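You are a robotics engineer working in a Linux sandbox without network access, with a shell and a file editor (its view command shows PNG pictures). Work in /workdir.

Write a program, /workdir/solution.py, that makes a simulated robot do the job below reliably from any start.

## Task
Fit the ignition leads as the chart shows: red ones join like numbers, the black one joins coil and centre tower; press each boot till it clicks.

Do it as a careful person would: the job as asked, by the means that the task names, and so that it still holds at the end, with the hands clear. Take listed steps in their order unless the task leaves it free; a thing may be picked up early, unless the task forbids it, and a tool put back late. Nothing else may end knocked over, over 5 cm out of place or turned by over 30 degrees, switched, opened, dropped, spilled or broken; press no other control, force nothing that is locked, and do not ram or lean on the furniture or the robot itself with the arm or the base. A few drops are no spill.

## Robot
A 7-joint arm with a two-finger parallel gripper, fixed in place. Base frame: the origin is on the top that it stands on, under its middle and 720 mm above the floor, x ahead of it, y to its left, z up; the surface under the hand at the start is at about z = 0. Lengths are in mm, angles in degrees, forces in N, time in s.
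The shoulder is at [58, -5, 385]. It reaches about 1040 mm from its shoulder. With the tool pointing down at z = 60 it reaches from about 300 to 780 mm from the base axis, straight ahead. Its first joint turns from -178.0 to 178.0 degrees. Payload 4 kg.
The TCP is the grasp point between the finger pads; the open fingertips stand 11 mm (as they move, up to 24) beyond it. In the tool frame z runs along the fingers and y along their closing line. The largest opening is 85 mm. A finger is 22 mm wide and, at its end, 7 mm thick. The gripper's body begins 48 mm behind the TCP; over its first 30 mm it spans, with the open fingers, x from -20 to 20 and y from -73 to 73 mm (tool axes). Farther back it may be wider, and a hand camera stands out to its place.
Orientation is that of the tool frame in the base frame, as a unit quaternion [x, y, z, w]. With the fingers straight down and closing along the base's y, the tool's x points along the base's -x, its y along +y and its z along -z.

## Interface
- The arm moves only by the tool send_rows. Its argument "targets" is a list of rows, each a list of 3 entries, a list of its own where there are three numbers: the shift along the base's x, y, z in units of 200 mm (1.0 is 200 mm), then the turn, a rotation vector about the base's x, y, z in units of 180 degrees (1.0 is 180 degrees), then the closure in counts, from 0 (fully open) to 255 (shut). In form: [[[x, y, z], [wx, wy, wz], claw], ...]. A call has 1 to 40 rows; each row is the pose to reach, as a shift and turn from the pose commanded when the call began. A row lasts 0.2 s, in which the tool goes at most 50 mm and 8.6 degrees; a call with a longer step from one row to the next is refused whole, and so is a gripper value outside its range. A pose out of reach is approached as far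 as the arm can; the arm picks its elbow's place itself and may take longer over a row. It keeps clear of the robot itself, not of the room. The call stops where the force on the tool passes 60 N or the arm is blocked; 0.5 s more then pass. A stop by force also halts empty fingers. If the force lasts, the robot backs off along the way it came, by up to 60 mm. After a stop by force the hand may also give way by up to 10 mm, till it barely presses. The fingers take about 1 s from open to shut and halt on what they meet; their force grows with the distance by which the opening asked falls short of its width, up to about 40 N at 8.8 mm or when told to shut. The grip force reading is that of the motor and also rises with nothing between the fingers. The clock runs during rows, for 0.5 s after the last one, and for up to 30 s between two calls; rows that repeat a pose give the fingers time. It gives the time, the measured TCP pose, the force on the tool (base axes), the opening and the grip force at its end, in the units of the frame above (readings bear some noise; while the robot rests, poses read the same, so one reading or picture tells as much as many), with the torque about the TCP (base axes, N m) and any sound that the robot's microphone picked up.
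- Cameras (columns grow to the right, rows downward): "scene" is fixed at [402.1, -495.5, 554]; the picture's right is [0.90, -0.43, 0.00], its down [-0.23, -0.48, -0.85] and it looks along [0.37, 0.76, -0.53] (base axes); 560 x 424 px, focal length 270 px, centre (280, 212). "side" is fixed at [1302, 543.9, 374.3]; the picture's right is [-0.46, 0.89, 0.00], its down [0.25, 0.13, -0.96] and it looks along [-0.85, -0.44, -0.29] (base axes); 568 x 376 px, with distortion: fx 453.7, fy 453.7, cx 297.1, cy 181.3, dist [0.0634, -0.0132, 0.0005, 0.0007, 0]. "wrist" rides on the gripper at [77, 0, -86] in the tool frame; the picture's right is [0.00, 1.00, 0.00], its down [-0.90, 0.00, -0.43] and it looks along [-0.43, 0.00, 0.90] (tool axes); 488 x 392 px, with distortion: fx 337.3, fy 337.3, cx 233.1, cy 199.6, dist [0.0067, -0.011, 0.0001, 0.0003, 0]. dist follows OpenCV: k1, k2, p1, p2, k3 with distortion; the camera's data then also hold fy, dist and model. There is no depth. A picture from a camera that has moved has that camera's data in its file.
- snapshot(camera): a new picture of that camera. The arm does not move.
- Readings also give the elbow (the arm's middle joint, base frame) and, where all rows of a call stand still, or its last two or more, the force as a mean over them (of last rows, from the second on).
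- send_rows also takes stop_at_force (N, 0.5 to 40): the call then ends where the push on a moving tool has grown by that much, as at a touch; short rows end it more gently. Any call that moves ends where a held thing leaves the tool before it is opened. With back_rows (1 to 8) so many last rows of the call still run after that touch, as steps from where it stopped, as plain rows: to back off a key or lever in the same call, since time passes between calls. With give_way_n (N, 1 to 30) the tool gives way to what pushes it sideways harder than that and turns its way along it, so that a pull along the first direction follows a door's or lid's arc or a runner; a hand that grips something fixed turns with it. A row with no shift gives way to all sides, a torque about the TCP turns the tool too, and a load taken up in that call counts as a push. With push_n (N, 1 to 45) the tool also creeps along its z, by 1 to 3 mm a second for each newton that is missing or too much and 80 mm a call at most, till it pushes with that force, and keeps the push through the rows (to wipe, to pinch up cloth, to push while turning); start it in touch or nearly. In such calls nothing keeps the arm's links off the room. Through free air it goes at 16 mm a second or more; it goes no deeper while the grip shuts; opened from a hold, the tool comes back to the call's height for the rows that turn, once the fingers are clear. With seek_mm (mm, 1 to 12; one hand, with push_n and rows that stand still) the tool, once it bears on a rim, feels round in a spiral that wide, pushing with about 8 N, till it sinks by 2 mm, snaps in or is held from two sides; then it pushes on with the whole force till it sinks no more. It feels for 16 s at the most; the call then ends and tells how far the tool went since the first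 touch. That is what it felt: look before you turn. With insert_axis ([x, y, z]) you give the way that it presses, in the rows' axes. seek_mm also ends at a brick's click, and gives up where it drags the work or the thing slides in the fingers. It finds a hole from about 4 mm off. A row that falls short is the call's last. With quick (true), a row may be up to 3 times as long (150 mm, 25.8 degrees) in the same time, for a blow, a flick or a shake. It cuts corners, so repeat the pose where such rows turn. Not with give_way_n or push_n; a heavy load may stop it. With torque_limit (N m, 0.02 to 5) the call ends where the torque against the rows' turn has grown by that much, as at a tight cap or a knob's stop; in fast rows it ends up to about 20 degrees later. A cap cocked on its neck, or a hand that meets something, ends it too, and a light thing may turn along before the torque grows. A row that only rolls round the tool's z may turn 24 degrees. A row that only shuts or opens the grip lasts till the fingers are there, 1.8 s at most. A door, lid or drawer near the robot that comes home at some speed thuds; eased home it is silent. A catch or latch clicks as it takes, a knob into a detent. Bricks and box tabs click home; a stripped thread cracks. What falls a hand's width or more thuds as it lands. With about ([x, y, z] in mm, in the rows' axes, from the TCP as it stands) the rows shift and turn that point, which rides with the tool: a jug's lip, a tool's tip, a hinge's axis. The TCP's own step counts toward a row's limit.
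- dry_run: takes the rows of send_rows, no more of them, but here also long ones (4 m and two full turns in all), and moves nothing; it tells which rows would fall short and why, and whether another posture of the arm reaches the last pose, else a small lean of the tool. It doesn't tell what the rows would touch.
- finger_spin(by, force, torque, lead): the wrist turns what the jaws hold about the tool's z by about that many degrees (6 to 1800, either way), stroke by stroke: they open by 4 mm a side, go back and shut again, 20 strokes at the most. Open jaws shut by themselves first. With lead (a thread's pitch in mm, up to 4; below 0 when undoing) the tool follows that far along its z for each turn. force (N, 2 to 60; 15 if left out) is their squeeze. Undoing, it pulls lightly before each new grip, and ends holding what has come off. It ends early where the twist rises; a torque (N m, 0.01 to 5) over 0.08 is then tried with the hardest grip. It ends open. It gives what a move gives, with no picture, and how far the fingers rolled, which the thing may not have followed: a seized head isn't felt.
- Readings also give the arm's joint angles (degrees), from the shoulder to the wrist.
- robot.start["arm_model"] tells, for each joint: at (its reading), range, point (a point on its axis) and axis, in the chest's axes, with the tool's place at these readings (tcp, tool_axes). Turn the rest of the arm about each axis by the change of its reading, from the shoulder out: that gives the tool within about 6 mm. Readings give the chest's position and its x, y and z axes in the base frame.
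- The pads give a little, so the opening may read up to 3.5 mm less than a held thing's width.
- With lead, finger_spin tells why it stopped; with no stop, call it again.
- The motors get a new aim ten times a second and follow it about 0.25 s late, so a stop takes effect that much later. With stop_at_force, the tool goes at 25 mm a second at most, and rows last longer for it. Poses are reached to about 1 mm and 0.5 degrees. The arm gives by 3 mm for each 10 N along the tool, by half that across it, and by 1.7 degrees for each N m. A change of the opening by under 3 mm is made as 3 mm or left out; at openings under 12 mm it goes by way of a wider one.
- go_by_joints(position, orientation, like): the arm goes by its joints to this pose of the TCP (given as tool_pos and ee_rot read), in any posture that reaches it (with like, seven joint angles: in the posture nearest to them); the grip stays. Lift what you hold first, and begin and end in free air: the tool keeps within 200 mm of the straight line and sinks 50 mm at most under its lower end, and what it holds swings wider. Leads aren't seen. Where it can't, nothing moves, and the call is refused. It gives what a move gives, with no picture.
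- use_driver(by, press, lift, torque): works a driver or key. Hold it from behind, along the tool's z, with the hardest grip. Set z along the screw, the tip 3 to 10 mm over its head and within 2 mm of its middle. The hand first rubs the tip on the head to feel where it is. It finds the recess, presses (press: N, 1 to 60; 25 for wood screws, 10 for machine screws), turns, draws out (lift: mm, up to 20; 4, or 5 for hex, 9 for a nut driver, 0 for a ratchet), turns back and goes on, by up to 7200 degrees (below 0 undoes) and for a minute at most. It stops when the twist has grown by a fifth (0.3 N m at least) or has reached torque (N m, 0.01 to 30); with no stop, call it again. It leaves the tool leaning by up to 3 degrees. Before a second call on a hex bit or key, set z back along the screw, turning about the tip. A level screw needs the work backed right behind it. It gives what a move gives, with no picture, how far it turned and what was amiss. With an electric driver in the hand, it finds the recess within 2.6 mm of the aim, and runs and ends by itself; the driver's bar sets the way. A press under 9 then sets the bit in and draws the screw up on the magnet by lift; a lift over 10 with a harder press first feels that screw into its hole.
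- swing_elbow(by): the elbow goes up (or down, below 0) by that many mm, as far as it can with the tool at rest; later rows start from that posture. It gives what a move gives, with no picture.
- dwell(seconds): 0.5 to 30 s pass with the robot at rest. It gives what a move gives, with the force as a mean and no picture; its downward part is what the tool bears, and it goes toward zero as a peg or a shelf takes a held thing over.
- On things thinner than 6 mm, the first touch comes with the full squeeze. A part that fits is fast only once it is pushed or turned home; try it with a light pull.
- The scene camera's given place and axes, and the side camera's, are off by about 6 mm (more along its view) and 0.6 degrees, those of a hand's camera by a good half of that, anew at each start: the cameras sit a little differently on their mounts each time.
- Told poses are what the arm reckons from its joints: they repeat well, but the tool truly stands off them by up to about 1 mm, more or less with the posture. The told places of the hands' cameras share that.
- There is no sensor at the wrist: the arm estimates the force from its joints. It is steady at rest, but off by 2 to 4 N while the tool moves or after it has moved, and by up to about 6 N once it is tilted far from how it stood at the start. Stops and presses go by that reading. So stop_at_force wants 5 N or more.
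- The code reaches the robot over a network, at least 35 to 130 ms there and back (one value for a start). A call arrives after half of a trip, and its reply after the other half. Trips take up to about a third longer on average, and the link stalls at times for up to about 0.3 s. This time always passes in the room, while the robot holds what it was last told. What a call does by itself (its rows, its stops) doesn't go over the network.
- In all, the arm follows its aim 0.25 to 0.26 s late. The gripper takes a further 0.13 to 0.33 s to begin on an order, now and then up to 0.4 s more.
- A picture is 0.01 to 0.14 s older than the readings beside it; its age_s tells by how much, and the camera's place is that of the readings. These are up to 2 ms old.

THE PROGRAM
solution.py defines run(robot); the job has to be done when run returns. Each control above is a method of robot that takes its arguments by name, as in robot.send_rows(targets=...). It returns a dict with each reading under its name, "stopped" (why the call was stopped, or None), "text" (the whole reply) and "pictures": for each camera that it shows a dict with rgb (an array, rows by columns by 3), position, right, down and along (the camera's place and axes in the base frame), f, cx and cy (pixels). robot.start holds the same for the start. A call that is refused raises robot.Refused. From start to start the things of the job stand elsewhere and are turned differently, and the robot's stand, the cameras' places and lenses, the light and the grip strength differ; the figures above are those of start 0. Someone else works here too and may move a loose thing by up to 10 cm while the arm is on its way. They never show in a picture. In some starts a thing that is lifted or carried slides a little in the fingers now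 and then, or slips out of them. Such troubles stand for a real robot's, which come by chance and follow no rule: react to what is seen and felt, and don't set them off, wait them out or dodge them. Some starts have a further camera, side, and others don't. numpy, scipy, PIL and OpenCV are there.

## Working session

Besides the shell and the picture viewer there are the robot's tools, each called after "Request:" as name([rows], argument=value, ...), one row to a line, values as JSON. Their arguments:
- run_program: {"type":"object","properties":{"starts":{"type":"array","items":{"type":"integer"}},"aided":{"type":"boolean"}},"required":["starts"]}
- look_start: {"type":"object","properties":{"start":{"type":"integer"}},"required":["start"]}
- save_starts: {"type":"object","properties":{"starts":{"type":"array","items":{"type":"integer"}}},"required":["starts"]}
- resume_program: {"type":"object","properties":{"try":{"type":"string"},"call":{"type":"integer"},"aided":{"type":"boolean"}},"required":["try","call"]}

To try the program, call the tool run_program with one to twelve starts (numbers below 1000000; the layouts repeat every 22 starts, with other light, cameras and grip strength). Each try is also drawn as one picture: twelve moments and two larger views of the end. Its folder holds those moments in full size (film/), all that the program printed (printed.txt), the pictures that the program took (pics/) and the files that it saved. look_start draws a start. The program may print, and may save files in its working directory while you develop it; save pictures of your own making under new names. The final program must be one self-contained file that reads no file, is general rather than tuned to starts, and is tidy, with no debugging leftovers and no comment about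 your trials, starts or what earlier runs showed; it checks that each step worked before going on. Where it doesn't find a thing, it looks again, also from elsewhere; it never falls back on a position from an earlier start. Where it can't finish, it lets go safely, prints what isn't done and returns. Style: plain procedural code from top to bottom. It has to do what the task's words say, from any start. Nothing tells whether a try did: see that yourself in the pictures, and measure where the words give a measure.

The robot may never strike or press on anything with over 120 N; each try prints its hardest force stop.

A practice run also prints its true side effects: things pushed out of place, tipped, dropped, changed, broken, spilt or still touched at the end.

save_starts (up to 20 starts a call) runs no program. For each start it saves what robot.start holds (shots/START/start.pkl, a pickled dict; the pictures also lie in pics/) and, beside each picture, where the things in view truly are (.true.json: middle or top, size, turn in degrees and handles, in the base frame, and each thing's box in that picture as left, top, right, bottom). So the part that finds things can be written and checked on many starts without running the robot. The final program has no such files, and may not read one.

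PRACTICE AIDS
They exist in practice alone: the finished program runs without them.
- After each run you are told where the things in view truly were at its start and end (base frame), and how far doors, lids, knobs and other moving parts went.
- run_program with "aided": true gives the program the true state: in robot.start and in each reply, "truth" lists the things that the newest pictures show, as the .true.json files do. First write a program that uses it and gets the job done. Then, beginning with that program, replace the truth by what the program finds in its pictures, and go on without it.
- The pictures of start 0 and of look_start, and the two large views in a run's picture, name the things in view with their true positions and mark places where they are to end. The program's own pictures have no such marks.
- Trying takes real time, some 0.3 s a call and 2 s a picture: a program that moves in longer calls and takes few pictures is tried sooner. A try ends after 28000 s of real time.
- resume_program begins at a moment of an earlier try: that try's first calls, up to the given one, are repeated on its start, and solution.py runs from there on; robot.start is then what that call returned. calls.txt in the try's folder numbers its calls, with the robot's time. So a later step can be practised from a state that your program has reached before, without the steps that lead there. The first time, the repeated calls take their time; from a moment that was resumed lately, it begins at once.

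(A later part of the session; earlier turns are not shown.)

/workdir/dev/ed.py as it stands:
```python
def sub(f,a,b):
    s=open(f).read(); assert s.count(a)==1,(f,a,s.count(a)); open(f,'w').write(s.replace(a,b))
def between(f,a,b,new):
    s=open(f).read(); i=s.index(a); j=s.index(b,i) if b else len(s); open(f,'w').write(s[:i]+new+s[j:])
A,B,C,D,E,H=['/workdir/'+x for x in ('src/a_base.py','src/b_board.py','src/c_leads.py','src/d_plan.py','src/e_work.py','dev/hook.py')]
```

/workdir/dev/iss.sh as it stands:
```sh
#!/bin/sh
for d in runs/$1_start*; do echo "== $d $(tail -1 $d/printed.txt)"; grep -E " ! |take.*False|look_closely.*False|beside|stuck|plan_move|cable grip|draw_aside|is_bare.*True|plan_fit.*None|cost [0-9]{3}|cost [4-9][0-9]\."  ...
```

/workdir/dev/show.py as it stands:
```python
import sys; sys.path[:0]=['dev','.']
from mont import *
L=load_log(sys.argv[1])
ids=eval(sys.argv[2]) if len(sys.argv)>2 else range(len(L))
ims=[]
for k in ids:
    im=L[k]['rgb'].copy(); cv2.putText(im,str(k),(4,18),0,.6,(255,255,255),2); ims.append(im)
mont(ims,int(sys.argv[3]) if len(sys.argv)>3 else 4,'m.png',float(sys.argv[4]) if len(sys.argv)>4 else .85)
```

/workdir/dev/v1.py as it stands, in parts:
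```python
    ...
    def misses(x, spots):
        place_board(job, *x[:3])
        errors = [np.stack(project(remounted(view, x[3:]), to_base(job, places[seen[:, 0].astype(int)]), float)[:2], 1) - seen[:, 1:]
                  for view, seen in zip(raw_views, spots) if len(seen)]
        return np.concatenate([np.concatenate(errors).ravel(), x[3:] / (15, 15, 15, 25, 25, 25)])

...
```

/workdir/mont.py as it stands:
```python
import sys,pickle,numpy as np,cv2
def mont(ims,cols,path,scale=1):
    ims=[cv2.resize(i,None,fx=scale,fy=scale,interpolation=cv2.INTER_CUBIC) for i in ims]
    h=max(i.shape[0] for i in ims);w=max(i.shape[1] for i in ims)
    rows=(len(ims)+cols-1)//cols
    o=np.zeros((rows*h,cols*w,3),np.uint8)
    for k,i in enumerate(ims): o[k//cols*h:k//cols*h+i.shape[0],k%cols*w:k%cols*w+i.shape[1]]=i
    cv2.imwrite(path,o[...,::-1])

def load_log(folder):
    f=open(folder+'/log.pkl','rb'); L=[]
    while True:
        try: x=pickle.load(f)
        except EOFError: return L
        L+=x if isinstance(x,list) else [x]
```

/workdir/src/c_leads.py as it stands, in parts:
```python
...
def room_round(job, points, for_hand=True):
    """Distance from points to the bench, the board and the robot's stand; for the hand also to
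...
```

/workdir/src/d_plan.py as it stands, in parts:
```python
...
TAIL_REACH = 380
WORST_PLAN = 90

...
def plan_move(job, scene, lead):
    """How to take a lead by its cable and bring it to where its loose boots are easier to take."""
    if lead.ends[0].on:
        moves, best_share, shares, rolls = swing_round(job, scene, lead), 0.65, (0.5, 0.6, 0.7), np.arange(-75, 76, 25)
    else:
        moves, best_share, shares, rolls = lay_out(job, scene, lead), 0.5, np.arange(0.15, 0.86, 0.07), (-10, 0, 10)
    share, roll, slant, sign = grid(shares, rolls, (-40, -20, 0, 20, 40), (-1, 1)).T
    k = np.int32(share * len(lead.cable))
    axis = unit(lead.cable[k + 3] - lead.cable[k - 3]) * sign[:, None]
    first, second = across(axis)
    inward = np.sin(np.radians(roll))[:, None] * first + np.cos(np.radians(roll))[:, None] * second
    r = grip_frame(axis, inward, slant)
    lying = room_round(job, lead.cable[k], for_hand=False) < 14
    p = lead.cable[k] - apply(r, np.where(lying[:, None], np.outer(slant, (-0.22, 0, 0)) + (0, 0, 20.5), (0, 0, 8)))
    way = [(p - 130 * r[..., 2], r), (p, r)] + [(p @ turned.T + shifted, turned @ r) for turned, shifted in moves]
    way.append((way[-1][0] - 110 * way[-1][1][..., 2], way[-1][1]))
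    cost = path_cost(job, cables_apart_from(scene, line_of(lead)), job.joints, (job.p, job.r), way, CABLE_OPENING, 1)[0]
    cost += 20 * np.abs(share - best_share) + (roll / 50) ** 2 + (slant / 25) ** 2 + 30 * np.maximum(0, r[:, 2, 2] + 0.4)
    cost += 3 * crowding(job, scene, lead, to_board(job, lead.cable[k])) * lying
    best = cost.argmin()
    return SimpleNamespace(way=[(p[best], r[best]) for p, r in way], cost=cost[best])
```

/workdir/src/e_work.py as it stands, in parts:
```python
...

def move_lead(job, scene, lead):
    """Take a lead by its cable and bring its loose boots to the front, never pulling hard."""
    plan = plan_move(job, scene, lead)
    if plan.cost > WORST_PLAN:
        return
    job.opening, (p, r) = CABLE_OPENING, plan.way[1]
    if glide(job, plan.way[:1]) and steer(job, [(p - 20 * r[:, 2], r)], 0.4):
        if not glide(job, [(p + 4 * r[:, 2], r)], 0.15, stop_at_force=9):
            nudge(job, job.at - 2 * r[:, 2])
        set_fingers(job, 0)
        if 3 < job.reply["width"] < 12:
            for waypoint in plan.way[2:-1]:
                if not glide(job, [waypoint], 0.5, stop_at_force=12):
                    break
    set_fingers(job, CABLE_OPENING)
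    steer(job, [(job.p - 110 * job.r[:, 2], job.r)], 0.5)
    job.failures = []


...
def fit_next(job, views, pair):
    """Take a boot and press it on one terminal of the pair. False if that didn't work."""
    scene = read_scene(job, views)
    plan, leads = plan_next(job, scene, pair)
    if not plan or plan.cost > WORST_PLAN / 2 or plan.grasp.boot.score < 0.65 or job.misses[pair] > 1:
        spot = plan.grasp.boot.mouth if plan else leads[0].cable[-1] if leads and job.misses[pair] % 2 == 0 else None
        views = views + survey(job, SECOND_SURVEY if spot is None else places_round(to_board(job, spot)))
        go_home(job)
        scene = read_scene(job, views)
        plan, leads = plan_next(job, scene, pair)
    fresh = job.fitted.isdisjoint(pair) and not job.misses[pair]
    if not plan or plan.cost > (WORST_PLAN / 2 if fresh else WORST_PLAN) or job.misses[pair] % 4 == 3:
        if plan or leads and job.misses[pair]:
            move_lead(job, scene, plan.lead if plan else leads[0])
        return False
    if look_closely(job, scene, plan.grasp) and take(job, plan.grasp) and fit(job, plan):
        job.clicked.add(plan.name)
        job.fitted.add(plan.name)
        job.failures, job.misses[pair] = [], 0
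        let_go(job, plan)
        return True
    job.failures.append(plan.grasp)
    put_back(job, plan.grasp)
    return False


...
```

Request:
run_program(starts=[78,65,84,89], aided=true)

```text
start 78: the program ran to its end; ended at 1133 s after 708 calls; force stops 0; side effects: none; picture: runs/020_start78/film.png
truly, at the start (base frame, mm): red ignition lead middle [398.0, 132.0, 4.0]; red lead boot middle [649.0, 155.0, 8.0], turned -85.0 degrees; red lead boot middle [147.0, 109.0, 8.0], turned -88.0 degrees; red ignition lead middle [531.0, 63.0, 11.0]; red lead boot middle [776.0, 106.0, 8.0], turned 90.0 degrees; red lead boot middle [300.0, -32.0, 18.0], turned -64.0 degrees; red ignition lead middle [484.0, 79.0, 4.0]; red lead boot middle [736.0, 75.0, 8.0], turned -91.0 degrees; red lead boot middle [232.0, 83.0, 8.0], turned -91.0 degrees; red ignition lead middle [651.0, 2.0, 4.0]; red lead boot middle [901.0, -27.0, 8.0], turned -96.0 degrees; red lead boot middle [400.0, 28.0, 8.0], turned -95.0 degrees; black ignition lead middle [407.0, -38.0, 10.0]; black lead boot middle [562.0, -61.0, 16.0], turned 83.0 degrees; black lead boot middle [251.0, -18.0, 8.0], turned -97.0 degrees
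truly, at the end (base frame, mm): red ignition lead middle [482.0, -127.0, 237.0]; red lead boot middle [554.0, -106.0, 99.0], turned -69.0 degrees; red lead boot middle [406.0, -129.0, 119.0], turned 30.0 degrees; red ignition lead middle [541.0, -125.0, 237.0]; red lead boot middle [626.0, -106.0, 99.0], turned -157.0 degrees; red lead boot middle [453.0, -129.0, 119.0], turned 88.0 degrees; red ignition lead middle [555.0, -95.0, 221.0]; red lead boot middle [698.0, -106.0, 99.0], turned 32.0 degrees; red lead boot middle [407.0, -83.0, 119.0], turned -57.0 degrees; red ignition lead middle [614.0, -94.0, 216.0]; red lead boot middle [770.0, -106.0, 99.0], turned 77.0 degrees; red lead boot middle [453.0, -83.0, 119.0], turned -91.0 degrees; black ignition lead middle [346.0, -118.0, 205.0]; black lead boot middle [429.0, -106.0, 127.0], turned 133.0 degrees; black lead boot middle [285.0, -106.0, 135.0], turned -49.0 degrees
All five leads are fitted.
fitted 10 misses 10 time 1132.8

start 65: the program ran to its end; ended at 970 s after 596 calls; force stops 0; side effects: none; picture: runs/020_start65/film.png
truly, at the start (base frame, mm): red ignition lead middle [484.0, 276.0, 9.0]; red lead boot middle [272.0, 141.0, 9.0], turned 125.0 degrees; red lead boot middle [711.0, 385.0, 8.0], turned -66.0 degrees; red ignition lead middle [452.0, 133.0, 4.0]; red lead boot middle [287.0, -58.0, 8.0], turned 139.0 degrees; red lead boot middle [624.0, 316.0, 8.0], turned 133.0 degrees; red ignition lead middle [519.0, 273.0, 4.0]; red lead boot middle [346.0, 90.0, 8.0], turned 132.0 degrees; red lead boot middle [692.0, 455.0, 8.0], turned 131.0 degrees; red ignition lead middle [367.0, 211.0, 4.0]; red lead boot middle [178.0, 44.0, 8.0], turned 131.0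 degrees; red lead boot middle [559.0, 375.0, 8.0], turned 130.0 degrees; black ignition lead middle [509.0, 365.0, 5.0]; black lead boot middle [393.0, 259.0, 8.0], turned 132.0 degrees; black lead boot middle [625.0, 470.0, 8.0], turned 132.0 degrees; lead chart middle [148.0, 462.0, 133.0], turned 40.0 degrees
truly, at the end (base frame, mm): red ignition lead middle [318.0, 312.0, 221.0]; red lead boot middle [209.0, 219.0, 100.0], turned -113.0 degrees; red lead boot middle [432.0, 407.0, 119.0], turned 164.0 degrees; red ignition lead middle [344.0, 387.0, 237.0]; red lead boot middle [310.0, 320.0, 100.0], turned 129.0 degrees; red lead boot middle [399.0, 441.0, 119.0], turned -107.0 degrees; red ignition lead middle [276.0, 270.0, 215.0]; red lead boot middle [158.0, 168.0, 100.0], turned -113.0 degrees; red lead boot middle [398.0, 374.0, 119.0], turned -167.0 degrees; red ignition lead middle [303.0, 345.0, 237.0]; red lead boot middle [260.0, 269.0, 100.0], turned 157.0 degrees; red lead boot middle [365.0, 408.0, 119.0], turned -113.0 degrees; black ignition lead middle [451.0, 479.0, 202.0]; black lead boot middle [501.0, 510.0, 135.0], turned -55.0 degrees; black lead boot middle [399.0, 408.0, 127.0], turned -155.0 degrees
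All five leads are fitted.
fitted 10 misses 7 time 970.0

start 84: the program ran to its end; ended at 948 s after 588 calls; force stops 0; side effects: none; picture: runs/020_start84/film.png
truly, at the start (base frame, mm): red ignition lead middle [603.0, -102.0, 4.0]; red lead boot middle [783.0, -278.0, 8.0], turned -134.0 degrees; red lead boot middle [423.0, 74.0, 8.0], turned -134.0 degrees; red ignition lead middle [629.0, -194.0, 4.0]; red lead boot middle [812.0, -367.0, 8.0], turned -134.0 degrees; red lead boot middle [447.0, -20.0, 8.0], turned -134.0 degrees; red ignition lead middle [475.0, -158.0, 4.0]; red lead boot middle [636.0, -352.0, 8.0], turned -140.0 degrees; red lead boot middle [322.0, 42.0, 8.0], turned -143.0 degrees; red ignition lead middle [549.0, -216.0, 8.0]; red lead boot middle [738.0, -383.0, 8.0], turned -133.0 degrees; red lead boot middle [345.0, -71.0, 23.0], turned -110.0 degrees; black ignition lead middle [431.0, -162.0, 5.0]; black lead boot middle [546.0, -269.0, 8.0], turned -133.0 degrees; black lead boot middle [316.0, -55.0, 8.0], turned -133.0 degrees; lead chart middle [336.0, -466.0, 133.0], turned 134.0 degrees
truly, at the end (base frame, mm): red ignition lead middle [392.0, -289.0, 237.0]; red lead boot middle [458.0, -325.0, 99.0], turned -123.0 degrees; red lead boot middle [337.0, -238.0, 119.0], turned -18.0 degrees; red ignition lead middle [511.0, -360.0, 215.0]; red lead boot middle [611.0, -478.0, 99.0], turned -3.0 degrees; red lead boot middle [404.0, -238.0, 119.0], turned -105.0 degrees; red ignition lead middle [468.0, -318.0, 221.0]; red lead boot middle [559.0, -428.0, 99.0], turned 31.0 degrees; red lead boot middle [371.0, -205.0, 119.0], turned -123.0 degrees; red ignition lead middle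 [443.0, -328.0, 237.0]; red lead boot middle [508.0, -377.0, 100.0], turned 32.0 degrees; red lead boot middle [371.0, -270.0, 119.0], turned -152.0 degrees; black ignition lead middle [317.0, -190.0, 210.0]; black lead boot middle [268.0, -135.0, 135.0], turned -102.0 degrees; black lead boot middle [370.0, -238.0, 127.0], turned 132.0 degrees
All five leads are fitted.
fitted 10 misses 7 time 948.0

start 89: the program ran to its end; ended at 902 s after 527 calls; force stops 0; side effects: none; picture: runs/020_start89/film.png
truly, at the start (base frame, mm): red ignition lead middle [556.0, -132.0, 4.0]; red lead boot middle [734.0, -311.0, 8.0], turned -135.0 degrees; red lead boot middle [378.0, 46.0, 8.0], turned -135.0 degrees; red ignition lead middle [592.0, -225.0, 4.0]; red lead boot middle [771.0, -401.0, 8.0], turned -134.0 degrees; red lead boot middle [411.0, -49.0, 8.0], turned -134.0 degrees; red ignition lead middle [463.0, -135.0, 4.0]; red lead boot middle [638.0, -317.0, 8.0], turned -136.0 degrees; red lead boot middle [288.0, 46.0, 8.0], turned -136.0 degrees; red ignition lead middle [526.0, -256.0, 4.0]; red lead boot middle [701.0, -437.0, 8.0], turned -136.0 degrees; red lead boot middle [350.0, -75.0, 8.0], turned -136.0 degrees; black ignition lead middle [368.0, -162.0, 5.0]; black lead boot middle [480.0, -273.0, 8.0], turned -135.0 degrees; black lead boot middle [257.0, -52.0, 8.0], turned -135.0 degrees
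truly, at the end (base frame, mm): red ignition lead middle [354.0, -327.0, 237.0]; red lead boot middle [422.0, -361.0, 99.0], turned -122.0 degrees; red lead boot middle [302.0, -273.0, 119.0], turned -40.0 degrees; red ignition lead middle [399.0, -366.0, 235.0]; red lead boot middle [474.0, -412.0, 99.0], turned -113.0 degrees; red lead boot middle [335.0, -306.0, 119.0], turned -62.0 degrees; red ignition lead middle [426.0, -357.0, 222.0]; red lead boot middle [524.0, -463.0, 99.0], turned 167.0 degrees; red lead boot middle [335.0, -240.0, 119.0], turned 76.0 degrees; red ignition lead middle [474.0, -395.0, 215.0]; red lead boot middle [575.0, -514.0, 99.0], turned -3.0 degrees; red lead boot middle [368.0, -273.0, 119.0], turned -90.0 degrees; black ignition lead middle [279.0, -224.0, 210.0]; black lead boot middle [335.0, -273.0, 127.0], turned 112.0 degrees; black lead boot middle [233.0, -171.0, 135.0], turned 8.0 degrees
All five leads are fitted.
fitted 10 misses 5 time 901.8
```

```bash
cd /workdir; sh dev/iss.sh 020 190
```

```text
== runs/020_start65 fitted 10 misses 7 time 970.0
  41.2 plan_move [pic 10] cost 9.1 red grip [ -34. -147.   29.] z [ 0. -0. -1.] end [ -70. -200.   32.] tail [-248. -105.   10.]
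  54.7   ! stopped in row 5: FORCE [] [ 0.1 -3.1  0.8] [ 37.2  56.4   6.3  96.1 -12.7  27.1   6.6] [ -33.6 -146.5   29.6]
  57.6   cable grip w 6.5 [pic 11]
 108.2   ! stopped in row 4: FORCE [] [-3.9 -0.6  0.4] [  52.    77.    46.1  102.1  -49.3   79.3 -146.5] [-284.3  -94.    29.6]
 112.5 draw_aside [pic 18] [ 0.6  0.8 -0. ]
 113.6   ! stopped in row 2: FORCE [] [-2.8 -0.4 -0.8] [  53.6   76.6   45.5  100.8  -49.6   80.  -148.8] [-271.2  -81.7   30. ]
 113.6 take [pic 18] False w 20.5 miss [ 0.4 -0.7 -5.2] held 0.0 0.0
 271.1 plan_move [pic 40] cost 9.9 red grip [-172. -149.   29.] z [ 0. -0. -1.] end [-149. -139.   32.] tail [-257.  -98.   12.]
 283.8   cable grip w 6.1 [pic 41]
 394.4 draw_aside [pic 56] [-0.6 -0.8  0. ]
 395.4 take [pic 56] False w 20.1 miss [ 2.4 -0.6 -2.1] held [ 9.2  0.  33.5] 45.0
 474.5 plan_move [pic 68] cost 2.5 black grip [  47. -110.   24.] z [-0.  0. -1.] end [ -10. -120.   32.] tail [ -83. -101.    8.]
 488.0   cable grip w 6.5 [pic 69]
 643.6 plan_move [pic 88] cost 8.0 red grip [-192. -138.   26.] z [-0.1  0.  -1. ] end [-228. -206.   32.] tail [-253. -132.    8.]
 657.0   cable grip w 6.1 [pic 89]
 804.7 plan_move [pic 108] cost 5.6 red grip [ -48. -177.   23.] z [ 0. -0. -1.] end [ -80. -201.   33.] tail [-247. -179.    8.]
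 817.2   cable grip w 6.5 [pic 109]
== runs/020_start78 fitted 10 misses 10 time 1132.8
  33.4 plan_move [pic 10] cost 1.2 red grip [-219. -108.   24.] z [ 0.  0. -1.] end [-130. -140.   32.] tail [   9. -134.    8.]
  48.6   cable grip w 6.0 [pic 11]
 197.3 plan_move [pic 31] cost 11.4 red grip [ -68. -168.   31.] z [-0. -0. -1.] end [-100. -197.   32.] tail [103. -86.  21.]
 208.3   ! stopped in row 5: FORCE [] [-1.3 -0.8  3.3] [ 20.4  54.2  18.5 108.5 -40.5  23.2  50.1] [ -67.9 -167.1   30.3]
 211.2   cable grip w 6.4 [pic 32]
 297.6 plan_fit [pic 44] tower 3 mouth [188. -75.   6.] slant 35 roll -41 depth 6.5 open 30 head 50 trail -172 e00 long 0 grasp 22.7 cost 41.6
 311.3 look_closely [pic 47] False score 0.75 moved [0. 0. 0.] open 30 err [-0.1  0.9  0.8] tilt 49 true 50
 327.6 plan_fit [pic 51] tower 3 mouth [188. -75.   6.] slant 55 roll -41 depth 6.5 open 30 head 50 trail -172 e00 long 0 grasp 43.0 cost 60.6
 338.5 plan_fit [pic 54] tower 3 mouth [188. -75.   6.] slant 55 roll -33 depth 6.5 open 30 head 50 trail -172 e00 long 0 grasp 33.4 cost 51.1
 360.2   ! stopped in row 4: FORCE [] [ 1.  -1.7  4.9] [ 16.7  57.4   4.2 123.6  16.8  31.8 100.3] [170.  -87.9  39.9]
 363.9   ! stopped in row 3: FORCE [] [ 1.2 -1.3  6.1] [ 16.4  57.1   4.1 123.8  17.3  31.7 100.4] [169.4 -86.6  41. ]
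 363.9 draw_aside [pic 57] [0.2 1.  0. ]
 365.1   ! stopped in row 3: FORCE [] [ 0.3 -0.8  4.3] [ 15.9  57.3   4.2 123.5  17.5  31.9 100.4] [168.7 -84.   40.3]
 365.1 take [pic 57] False w 20.4 miss [ 2.9 -0.6 -5.2] held [ 9.5 -0.  34. ] 45.0
 379.4 plan_fit [pic 61] tower 3 mouth [195. -75.   7.] slant 35 roll -42 depth 6.5 open 30 head 50 trail -172 e00 long 0 grasp 55.7 cost 75.6
 390.5 plan_fit [pic 64] tower 3 mouth [195. -75.   7.] slant 45 roll -35 depth 6.5 open 30 head 50 trail -172 e00 long 0 grasp 54.0 cost 69.7
 409.7 look_closely [pic 67] False score 0.77 moved [0. 0. 0.] open 30 err [-0.5  1.1  0.5] tilt 51 true 53
 423.9 plan_fit [pic 71] tower 3 mouth [195. -75.   7.] slant 55 roll -48 depth 4.5 open 30 head 50 trail -172 e00 long 0 grasp 71.2 cost 95.9
 436.4 plan_fit [pic 74] tower 3 mouth [195. -75.   6.] slant 55 roll -46 depth 6.5 open 30 head 50 trail -172 e00 long 0 grasp 66.1 cost 80.1
 436.4 plan_move [pic 74] cost 2.5 red grip [ 52. -41. 125.] z [-0.2  0.9 -0.5] end [   3. -155.  138.] tail [161. -71.  48.]
 457.3   cable grip w 5.2 [pic 75]
 565.8 plan_fit [pic 90] centre tower mouth [201. -90.   8.] slant 15 roll -12 depth 4.5 open 30 head 100 trail -145 e11 long 1 grasp 26.7 cost 183.1
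 580.1 plan_fit [pic 93] centre tower mouth [-157.  -41.   19.] slant 25 roll 24 depth 4.5 open 30 head 110 trail -145 e11 long 0 grasp 268.6 cost 299.7
 580.1 plan_move [pic 93] cost 36.8 black grip [-61. -65.  29.] z [ 0.3  0.1 -1. ] end [-170. -162.   34.] tail [148. -84.   4.]
 601.5   cable grip w 6.0 [pic 94]
 650.2   ! stopped in row 4: FORCE [] [-2.  -1.2  3.7] [ -6.8  62.7 -16.8 106.4 -23.2 -25.5  33.1] [-241.8 -158.1   31.6]
 654.3 draw_aside [pic 101] [-0.1  1.   0. ]
 655.4   ! stopped in row 2: FORCE [] [-1.5 -0.1  3.3] [ -9.8  62.6 -17.  106.3 -20.5 -24.6  33.1] [-243.2 -135.8   32.2]
 655.4 take [pic 101] False w 20.4 miss [ 3.   0.1 -4.1] held [ 9.3 -0.  33.8] 44.6
 670.6 plan_fit [pic 105] centre tower mouth [-269. -136.    8.] slant 25 roll 12 depth 4.5 open 23 head 110 trail -145 e10 long 0 grasp 24.4 cost 42.0
 825.4 plan_move [pic 124] cost 1.5 red grip [ -88. -193.   24.] z [-0.  0. -1.] end [-170. -200.   34.] tail [ 170. -191.    8.]
 837.3   cable grip w 6.0 [pic 125]
 978.1 plan_move [pic 145] cost 0.0 red grip [-128. -126.   25.] z [ 0. -0. -1.] end [-130. -200.   32.] tail [-357. -117.    8.]
 989.5   cable grip w 6.0 [pic 146]
== runs/020_start84 fitted 10 misses 7 time 948.0
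  41.5 plan_move [pic 10] cost 883.6 red grip [   4. -258.   12.] z [-0.  0. -1.] end [  20. -189.   20.] tail [ 163. -258.    7.]
 186.0 plan_move [pic 30] cost 10.6 red grip [-140. -151.   25.] z [-0. -0. -1.] end [ -80. -181.   35.] tail [ 113. -105.   21.]
 199.4   cable grip w 6.3 [pic 31]
 353.3 plan_move [pic 50] cost 10.6 black grip [ 68. -94.  24.] z [ 0.  0. -1.] end [ -71. -169.   33.] tail [-121. -101.    8.]
 364.9   ! stopped in row 5: FORCE [] [-0.2 -0.4  1.1] [  7.4  58.9  39.8 124.4 -83.   33.8  56.6] [ 67.  -94.5  23.3]
 367.8   cable grip w 6.3 [pic 51]
 423.2   ! stopped in row 4: FORCE [] [-1.3  0.3  2.7] [  6.3  81.1  61.9  71.3 -50.7  43.  -17.6] [-267.1  -98.2   45.3]
 423.2 take [pic 58] False w 30.7 miss [  5.6  -1.4 -11.2] held [ 4.2  0.  37.3] 55.2
 583.7 plan_move [pic 81] cost 1.4 red grip [ -55. -125.   25.] z [-0.  0. -1.] end [ -90. -173.   34.] tail [ 202. -159.    9.]
 596.9   cable grip w 6.3 [pic 82]
 749.0 plan_move [pic 102] cost 1.4 red grip [-120. -212.   25.] z [-0.  0. -1.] end [ -20. -179.   34.] tail [  70. -209.    8.]
 760.7   cable grip w 6.3 [pic 103]
 874.9   ! stopped in row 5: the held thing left the tool [] [ 0.6  0.6 -1.4] [  5.4  54.5  33.6  93.1 -19.   56.7 118.9] [  -1.8 -120.3  109.9]
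== runs/020_start89 fitted 10 misses 5 time 901.8
  42.4 plan_move [pic 10] cost 862.6 red grip [-183. -256.   12.] z [-0.  0. -1.] end [-189. -180.   20.] tail [-283. -254.   10.]
 196.1 plan_move [pic 30] cost 11.1 red grip [ -60. -185.   24.] z [-0.  0. -1.] end [-129. -178.   34.] tail [-220. -183.    8.]
 207.8   ! stopped in row 5: FORCE [] [-1.2 -0.7  1.1] [ 11.6  71.6  57.9 100.6 -74.8  55.5  30.5] [ -59.6 -183.6   24.1]
 210.8   cable grip w 6.5 [pic 31]
 372.4 plan_move [pic 51] cost 8.6 black grip [  96. -102.   24.] z [-0. -0. -1.] end [ -50. -119.   34.] tail [ 185. -101.    7.]
 385.8   cable grip w 6.5 [pic 52]
 564.5 plan_move [pic 71] cost 7.8 red grip [ -97. -179.   25.] z [ 0.  0. -1.] end [ -50. -201.   34.] tail [ 162. -177.    8.]
 578.2   cable grip w 6.1 [pic 72]
 734.2 plan_move [pic 92] cost 3.8 red grip [-162. -156.   24.] z [ 0. -0. -1.] end [-110. -201.   33.] tail [  97. -163.    8.]
 744.1   ! stopped in row 5: FORCE [] [ 0.  -0.8  2.7] [ -1.3  76.3  58.8  79.  -68.   64.   20.6] [-161.7 -155.8   23.2]
 747.1   cable grip w 6.5 [pic 93]
```

```bash
cd /workdir; sed -n '/^ 297.6/,/^ 327/p' runs/020_start78/dev.txt | cut -c1-200; python dev/show.py runs/020_start78 "[43,45,46,47,55,57,65,67]" 4 0.8
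```

```text
 297.6 read_scene [pic 44, cpu 3.5] scene 5 high 770
        red -299 plug 3 0.80 [-196.   -0.   75.] z-1.00 |  0.75 [188. -75.   6.] z-0.66
        red -6  0.97 [-405. -113.    8.] z0.00 |  0.95 [ 147. -129.    8.] z0.00
        red -1  0.96 [-331. -180.    8.] z0.00 |  0.95 [ 222. -189.    8.] z0.00
        black 42  0.92 [201. -92.   8.] z0.00 |  0.72 [-156.  -39.   17.] z0.06
 297.6 plan_fit [pic 44, cpu 0.3] tower 3 mouth [188. -75.   6.] slant 35 roll -41 depth 6.5 open 30 head 50 trail -172 e00 long 0 grasp 22.7 cost 41.6
 311.3 look_closely [pic 47, cpu 0.4] False score 0.75 moved [0. 0. 0.] open 30 err [-0.1  0.9  0.8] tilt 49 true 50
 314.0 put_back [pic 47, cpu 0.0] 
 327.6 read_scene [pic 51, cpu 3.3] scene 6 high 785
```

View /workdir/m.png

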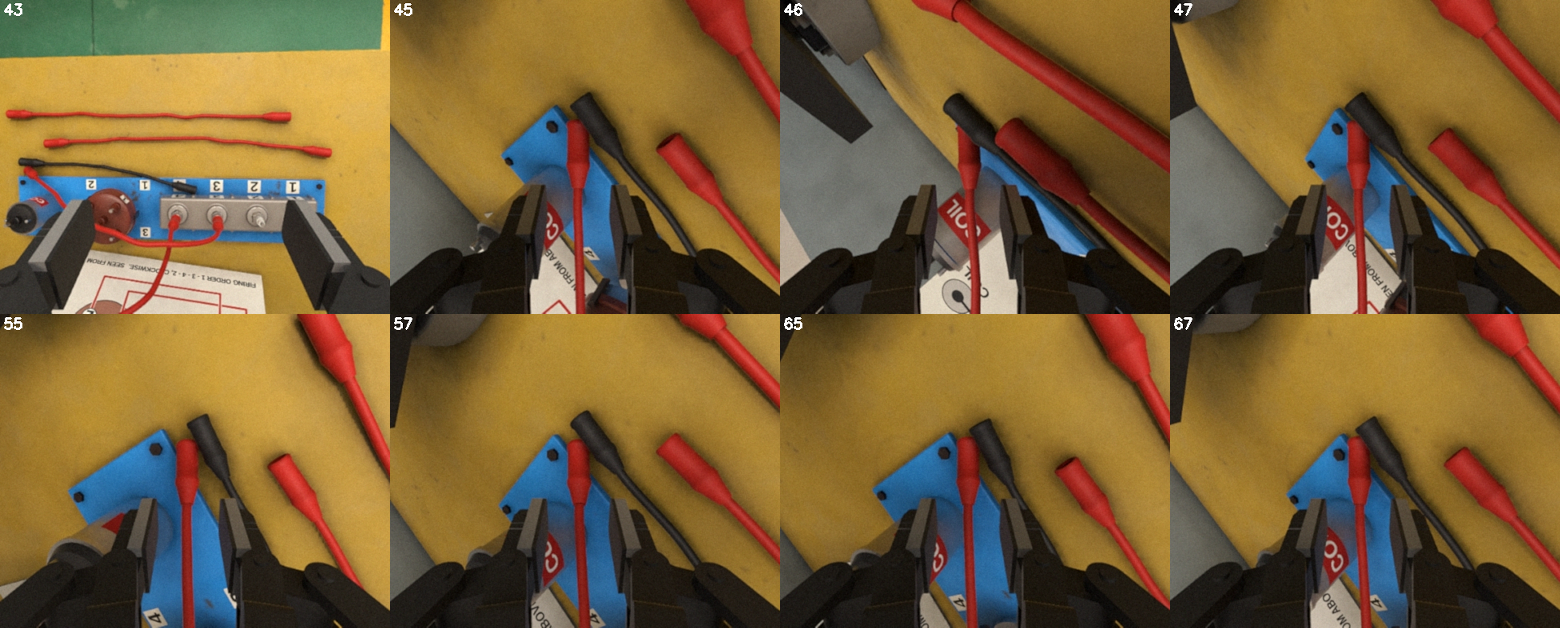

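```bash
cd /workdir && cat > /tmp/e.py <<'EOF'
exec(open('dev/ed.py').read())
sub(D,'''    lying = room_round(job, lead.cable[k], for_hand=False) < 14
''','''    lying = np.minimum(room_round(job, lead.cable[k], for_hand=False), lead.cable[k, 2]) < 14
''')
sub(D,'WORST_PLAN = 90','AWKWARD_PLAN = 40\nWORST_PLAN = 90')
sub(E,'''def move_lead(job, scene, lead):
    """Take a lead by its cable and bring its loose boots to the front, never pulling hard."""
    plan = plan_move(job, scene, lead)
    if plan.cost > WORST_PLAN:
        return
''','''def move_lead(job, plan):
    """Take a lead by its cable and bring its loose boots to the front, never pulling hard."""
''')
sub(E,"plan.cost > WORST_PLAN / 2 or","plan.cost > AWKWARD_PLAN or")
between(E,"    fresh = job.fitted","    if look_closely","""    cost = plan.cost if plan else np.inf
    just_moved = job.misses[pair] and not job.failures
    if cost > (WORST_PLAN if just_moved else AWKWARD_PLAN) and (plan or leads and job.misses[pair]):
        move = plan_move(job, scene, plan.lead if plan else leads[0])
        if move.cost < min(cost, WORST_PLAN):
            move_lead(job, move)
            return False
    if cost > WORST_PLAN:
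        return False
""")
EOF
python /tmp/e.py; ./build.sh; sed -n '/^def fit_next/,$p' src/e_work.py
```

```text
1460 solution.py
def fit_next(job, views, pair):
    """Take a boot and press it on one terminal of the pair. False if that didn't work."""
    scene = read_scene(job, views)
    plan, leads = plan_next(job, scene, pair)
    if not plan or plan.cost > AWKWARD_PLAN or plan.grasp.boot.score < 0.65 or job.misses[pair] > 1:
        spot = plan.grasp.boot.mouth if plan else leads[0].cable[-1] if leads and job.misses[pair] % 2 == 0 else None
        views = views + survey(job, SECOND_SURVEY if spot is None else places_round(to_board(job, spot)))
        go_home(job)
        scene = read_scene(job, views)
        plan, leads = plan_next(job, scene, pair)
    cost = plan.cost if plan else np.inf
    just_moved = job.misses[pair] and not job.failures
    if cost > (WORST_PLAN if just_moved else AWKWARD_PLAN) and (plan or leads and job.misses[pair]):
        move = plan_move(job, scene, plan.lead if plan else leads[0])
        if move.cost < min(cost, WORST_PLAN):
            move_lead(job, move)
            return False
    if cost > WORST_PLAN:
        return False
    if look_closely(job, scene, plan.grasp) and take(job, plan.grasp) and fit(job, plan):
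        job.clicked.add(plan.name)
        job.fitted.add(plan.name)
        job.failures, job.misses[pair] = [], 0
        let_go(job, plan)
        return True
    job.failures.append(plan.grasp)
    put_back(job, plan.grasp)
    return False


def run(robot):
    job = SimpleNamespace(robot=robot, arm=read_arm(robot.start), opening=85, clicked=set(), fitted=set(), failures=[],
                          misses=dict.fromkeys(PAIRS, 0))
    note_reply(job, robot.start)
    job.p, job.r = job.at, job.at_r
    camera = as_view(robot.start["pictures"]["wrist"])
    job.camera_p, job.camera_r = job.r.T @ (camera.eye - job.p), job.r.T @ camera.axes
    if not find_board(job):
        print("Not done: the engine board wasn't found, so no lead is fitted.")
        return
    for _ in range(50):
        go_home(job)
        views = survey(job, SURVEY if next_pair(job) else SECOND_SURVEY)
        for name in job.clicked:
            bare = is_bare(job, views, name)
            if bare is not None:
                job.fitted = job.fitted - {name} if bare else job.fitted | {name}
        pair = next_pair(job)
        if not pair:
            break
        if not fit_next(job, views, pair):
            job.misses[pair] += 1
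    go_home(job)
    missing = [name for pair in PAIRS for name in pair if name not in job.fitted]
    print("Not done: no boot is fitted on " + ", ".join(missing) + "." if missing else "All five leads are fitted.")
```

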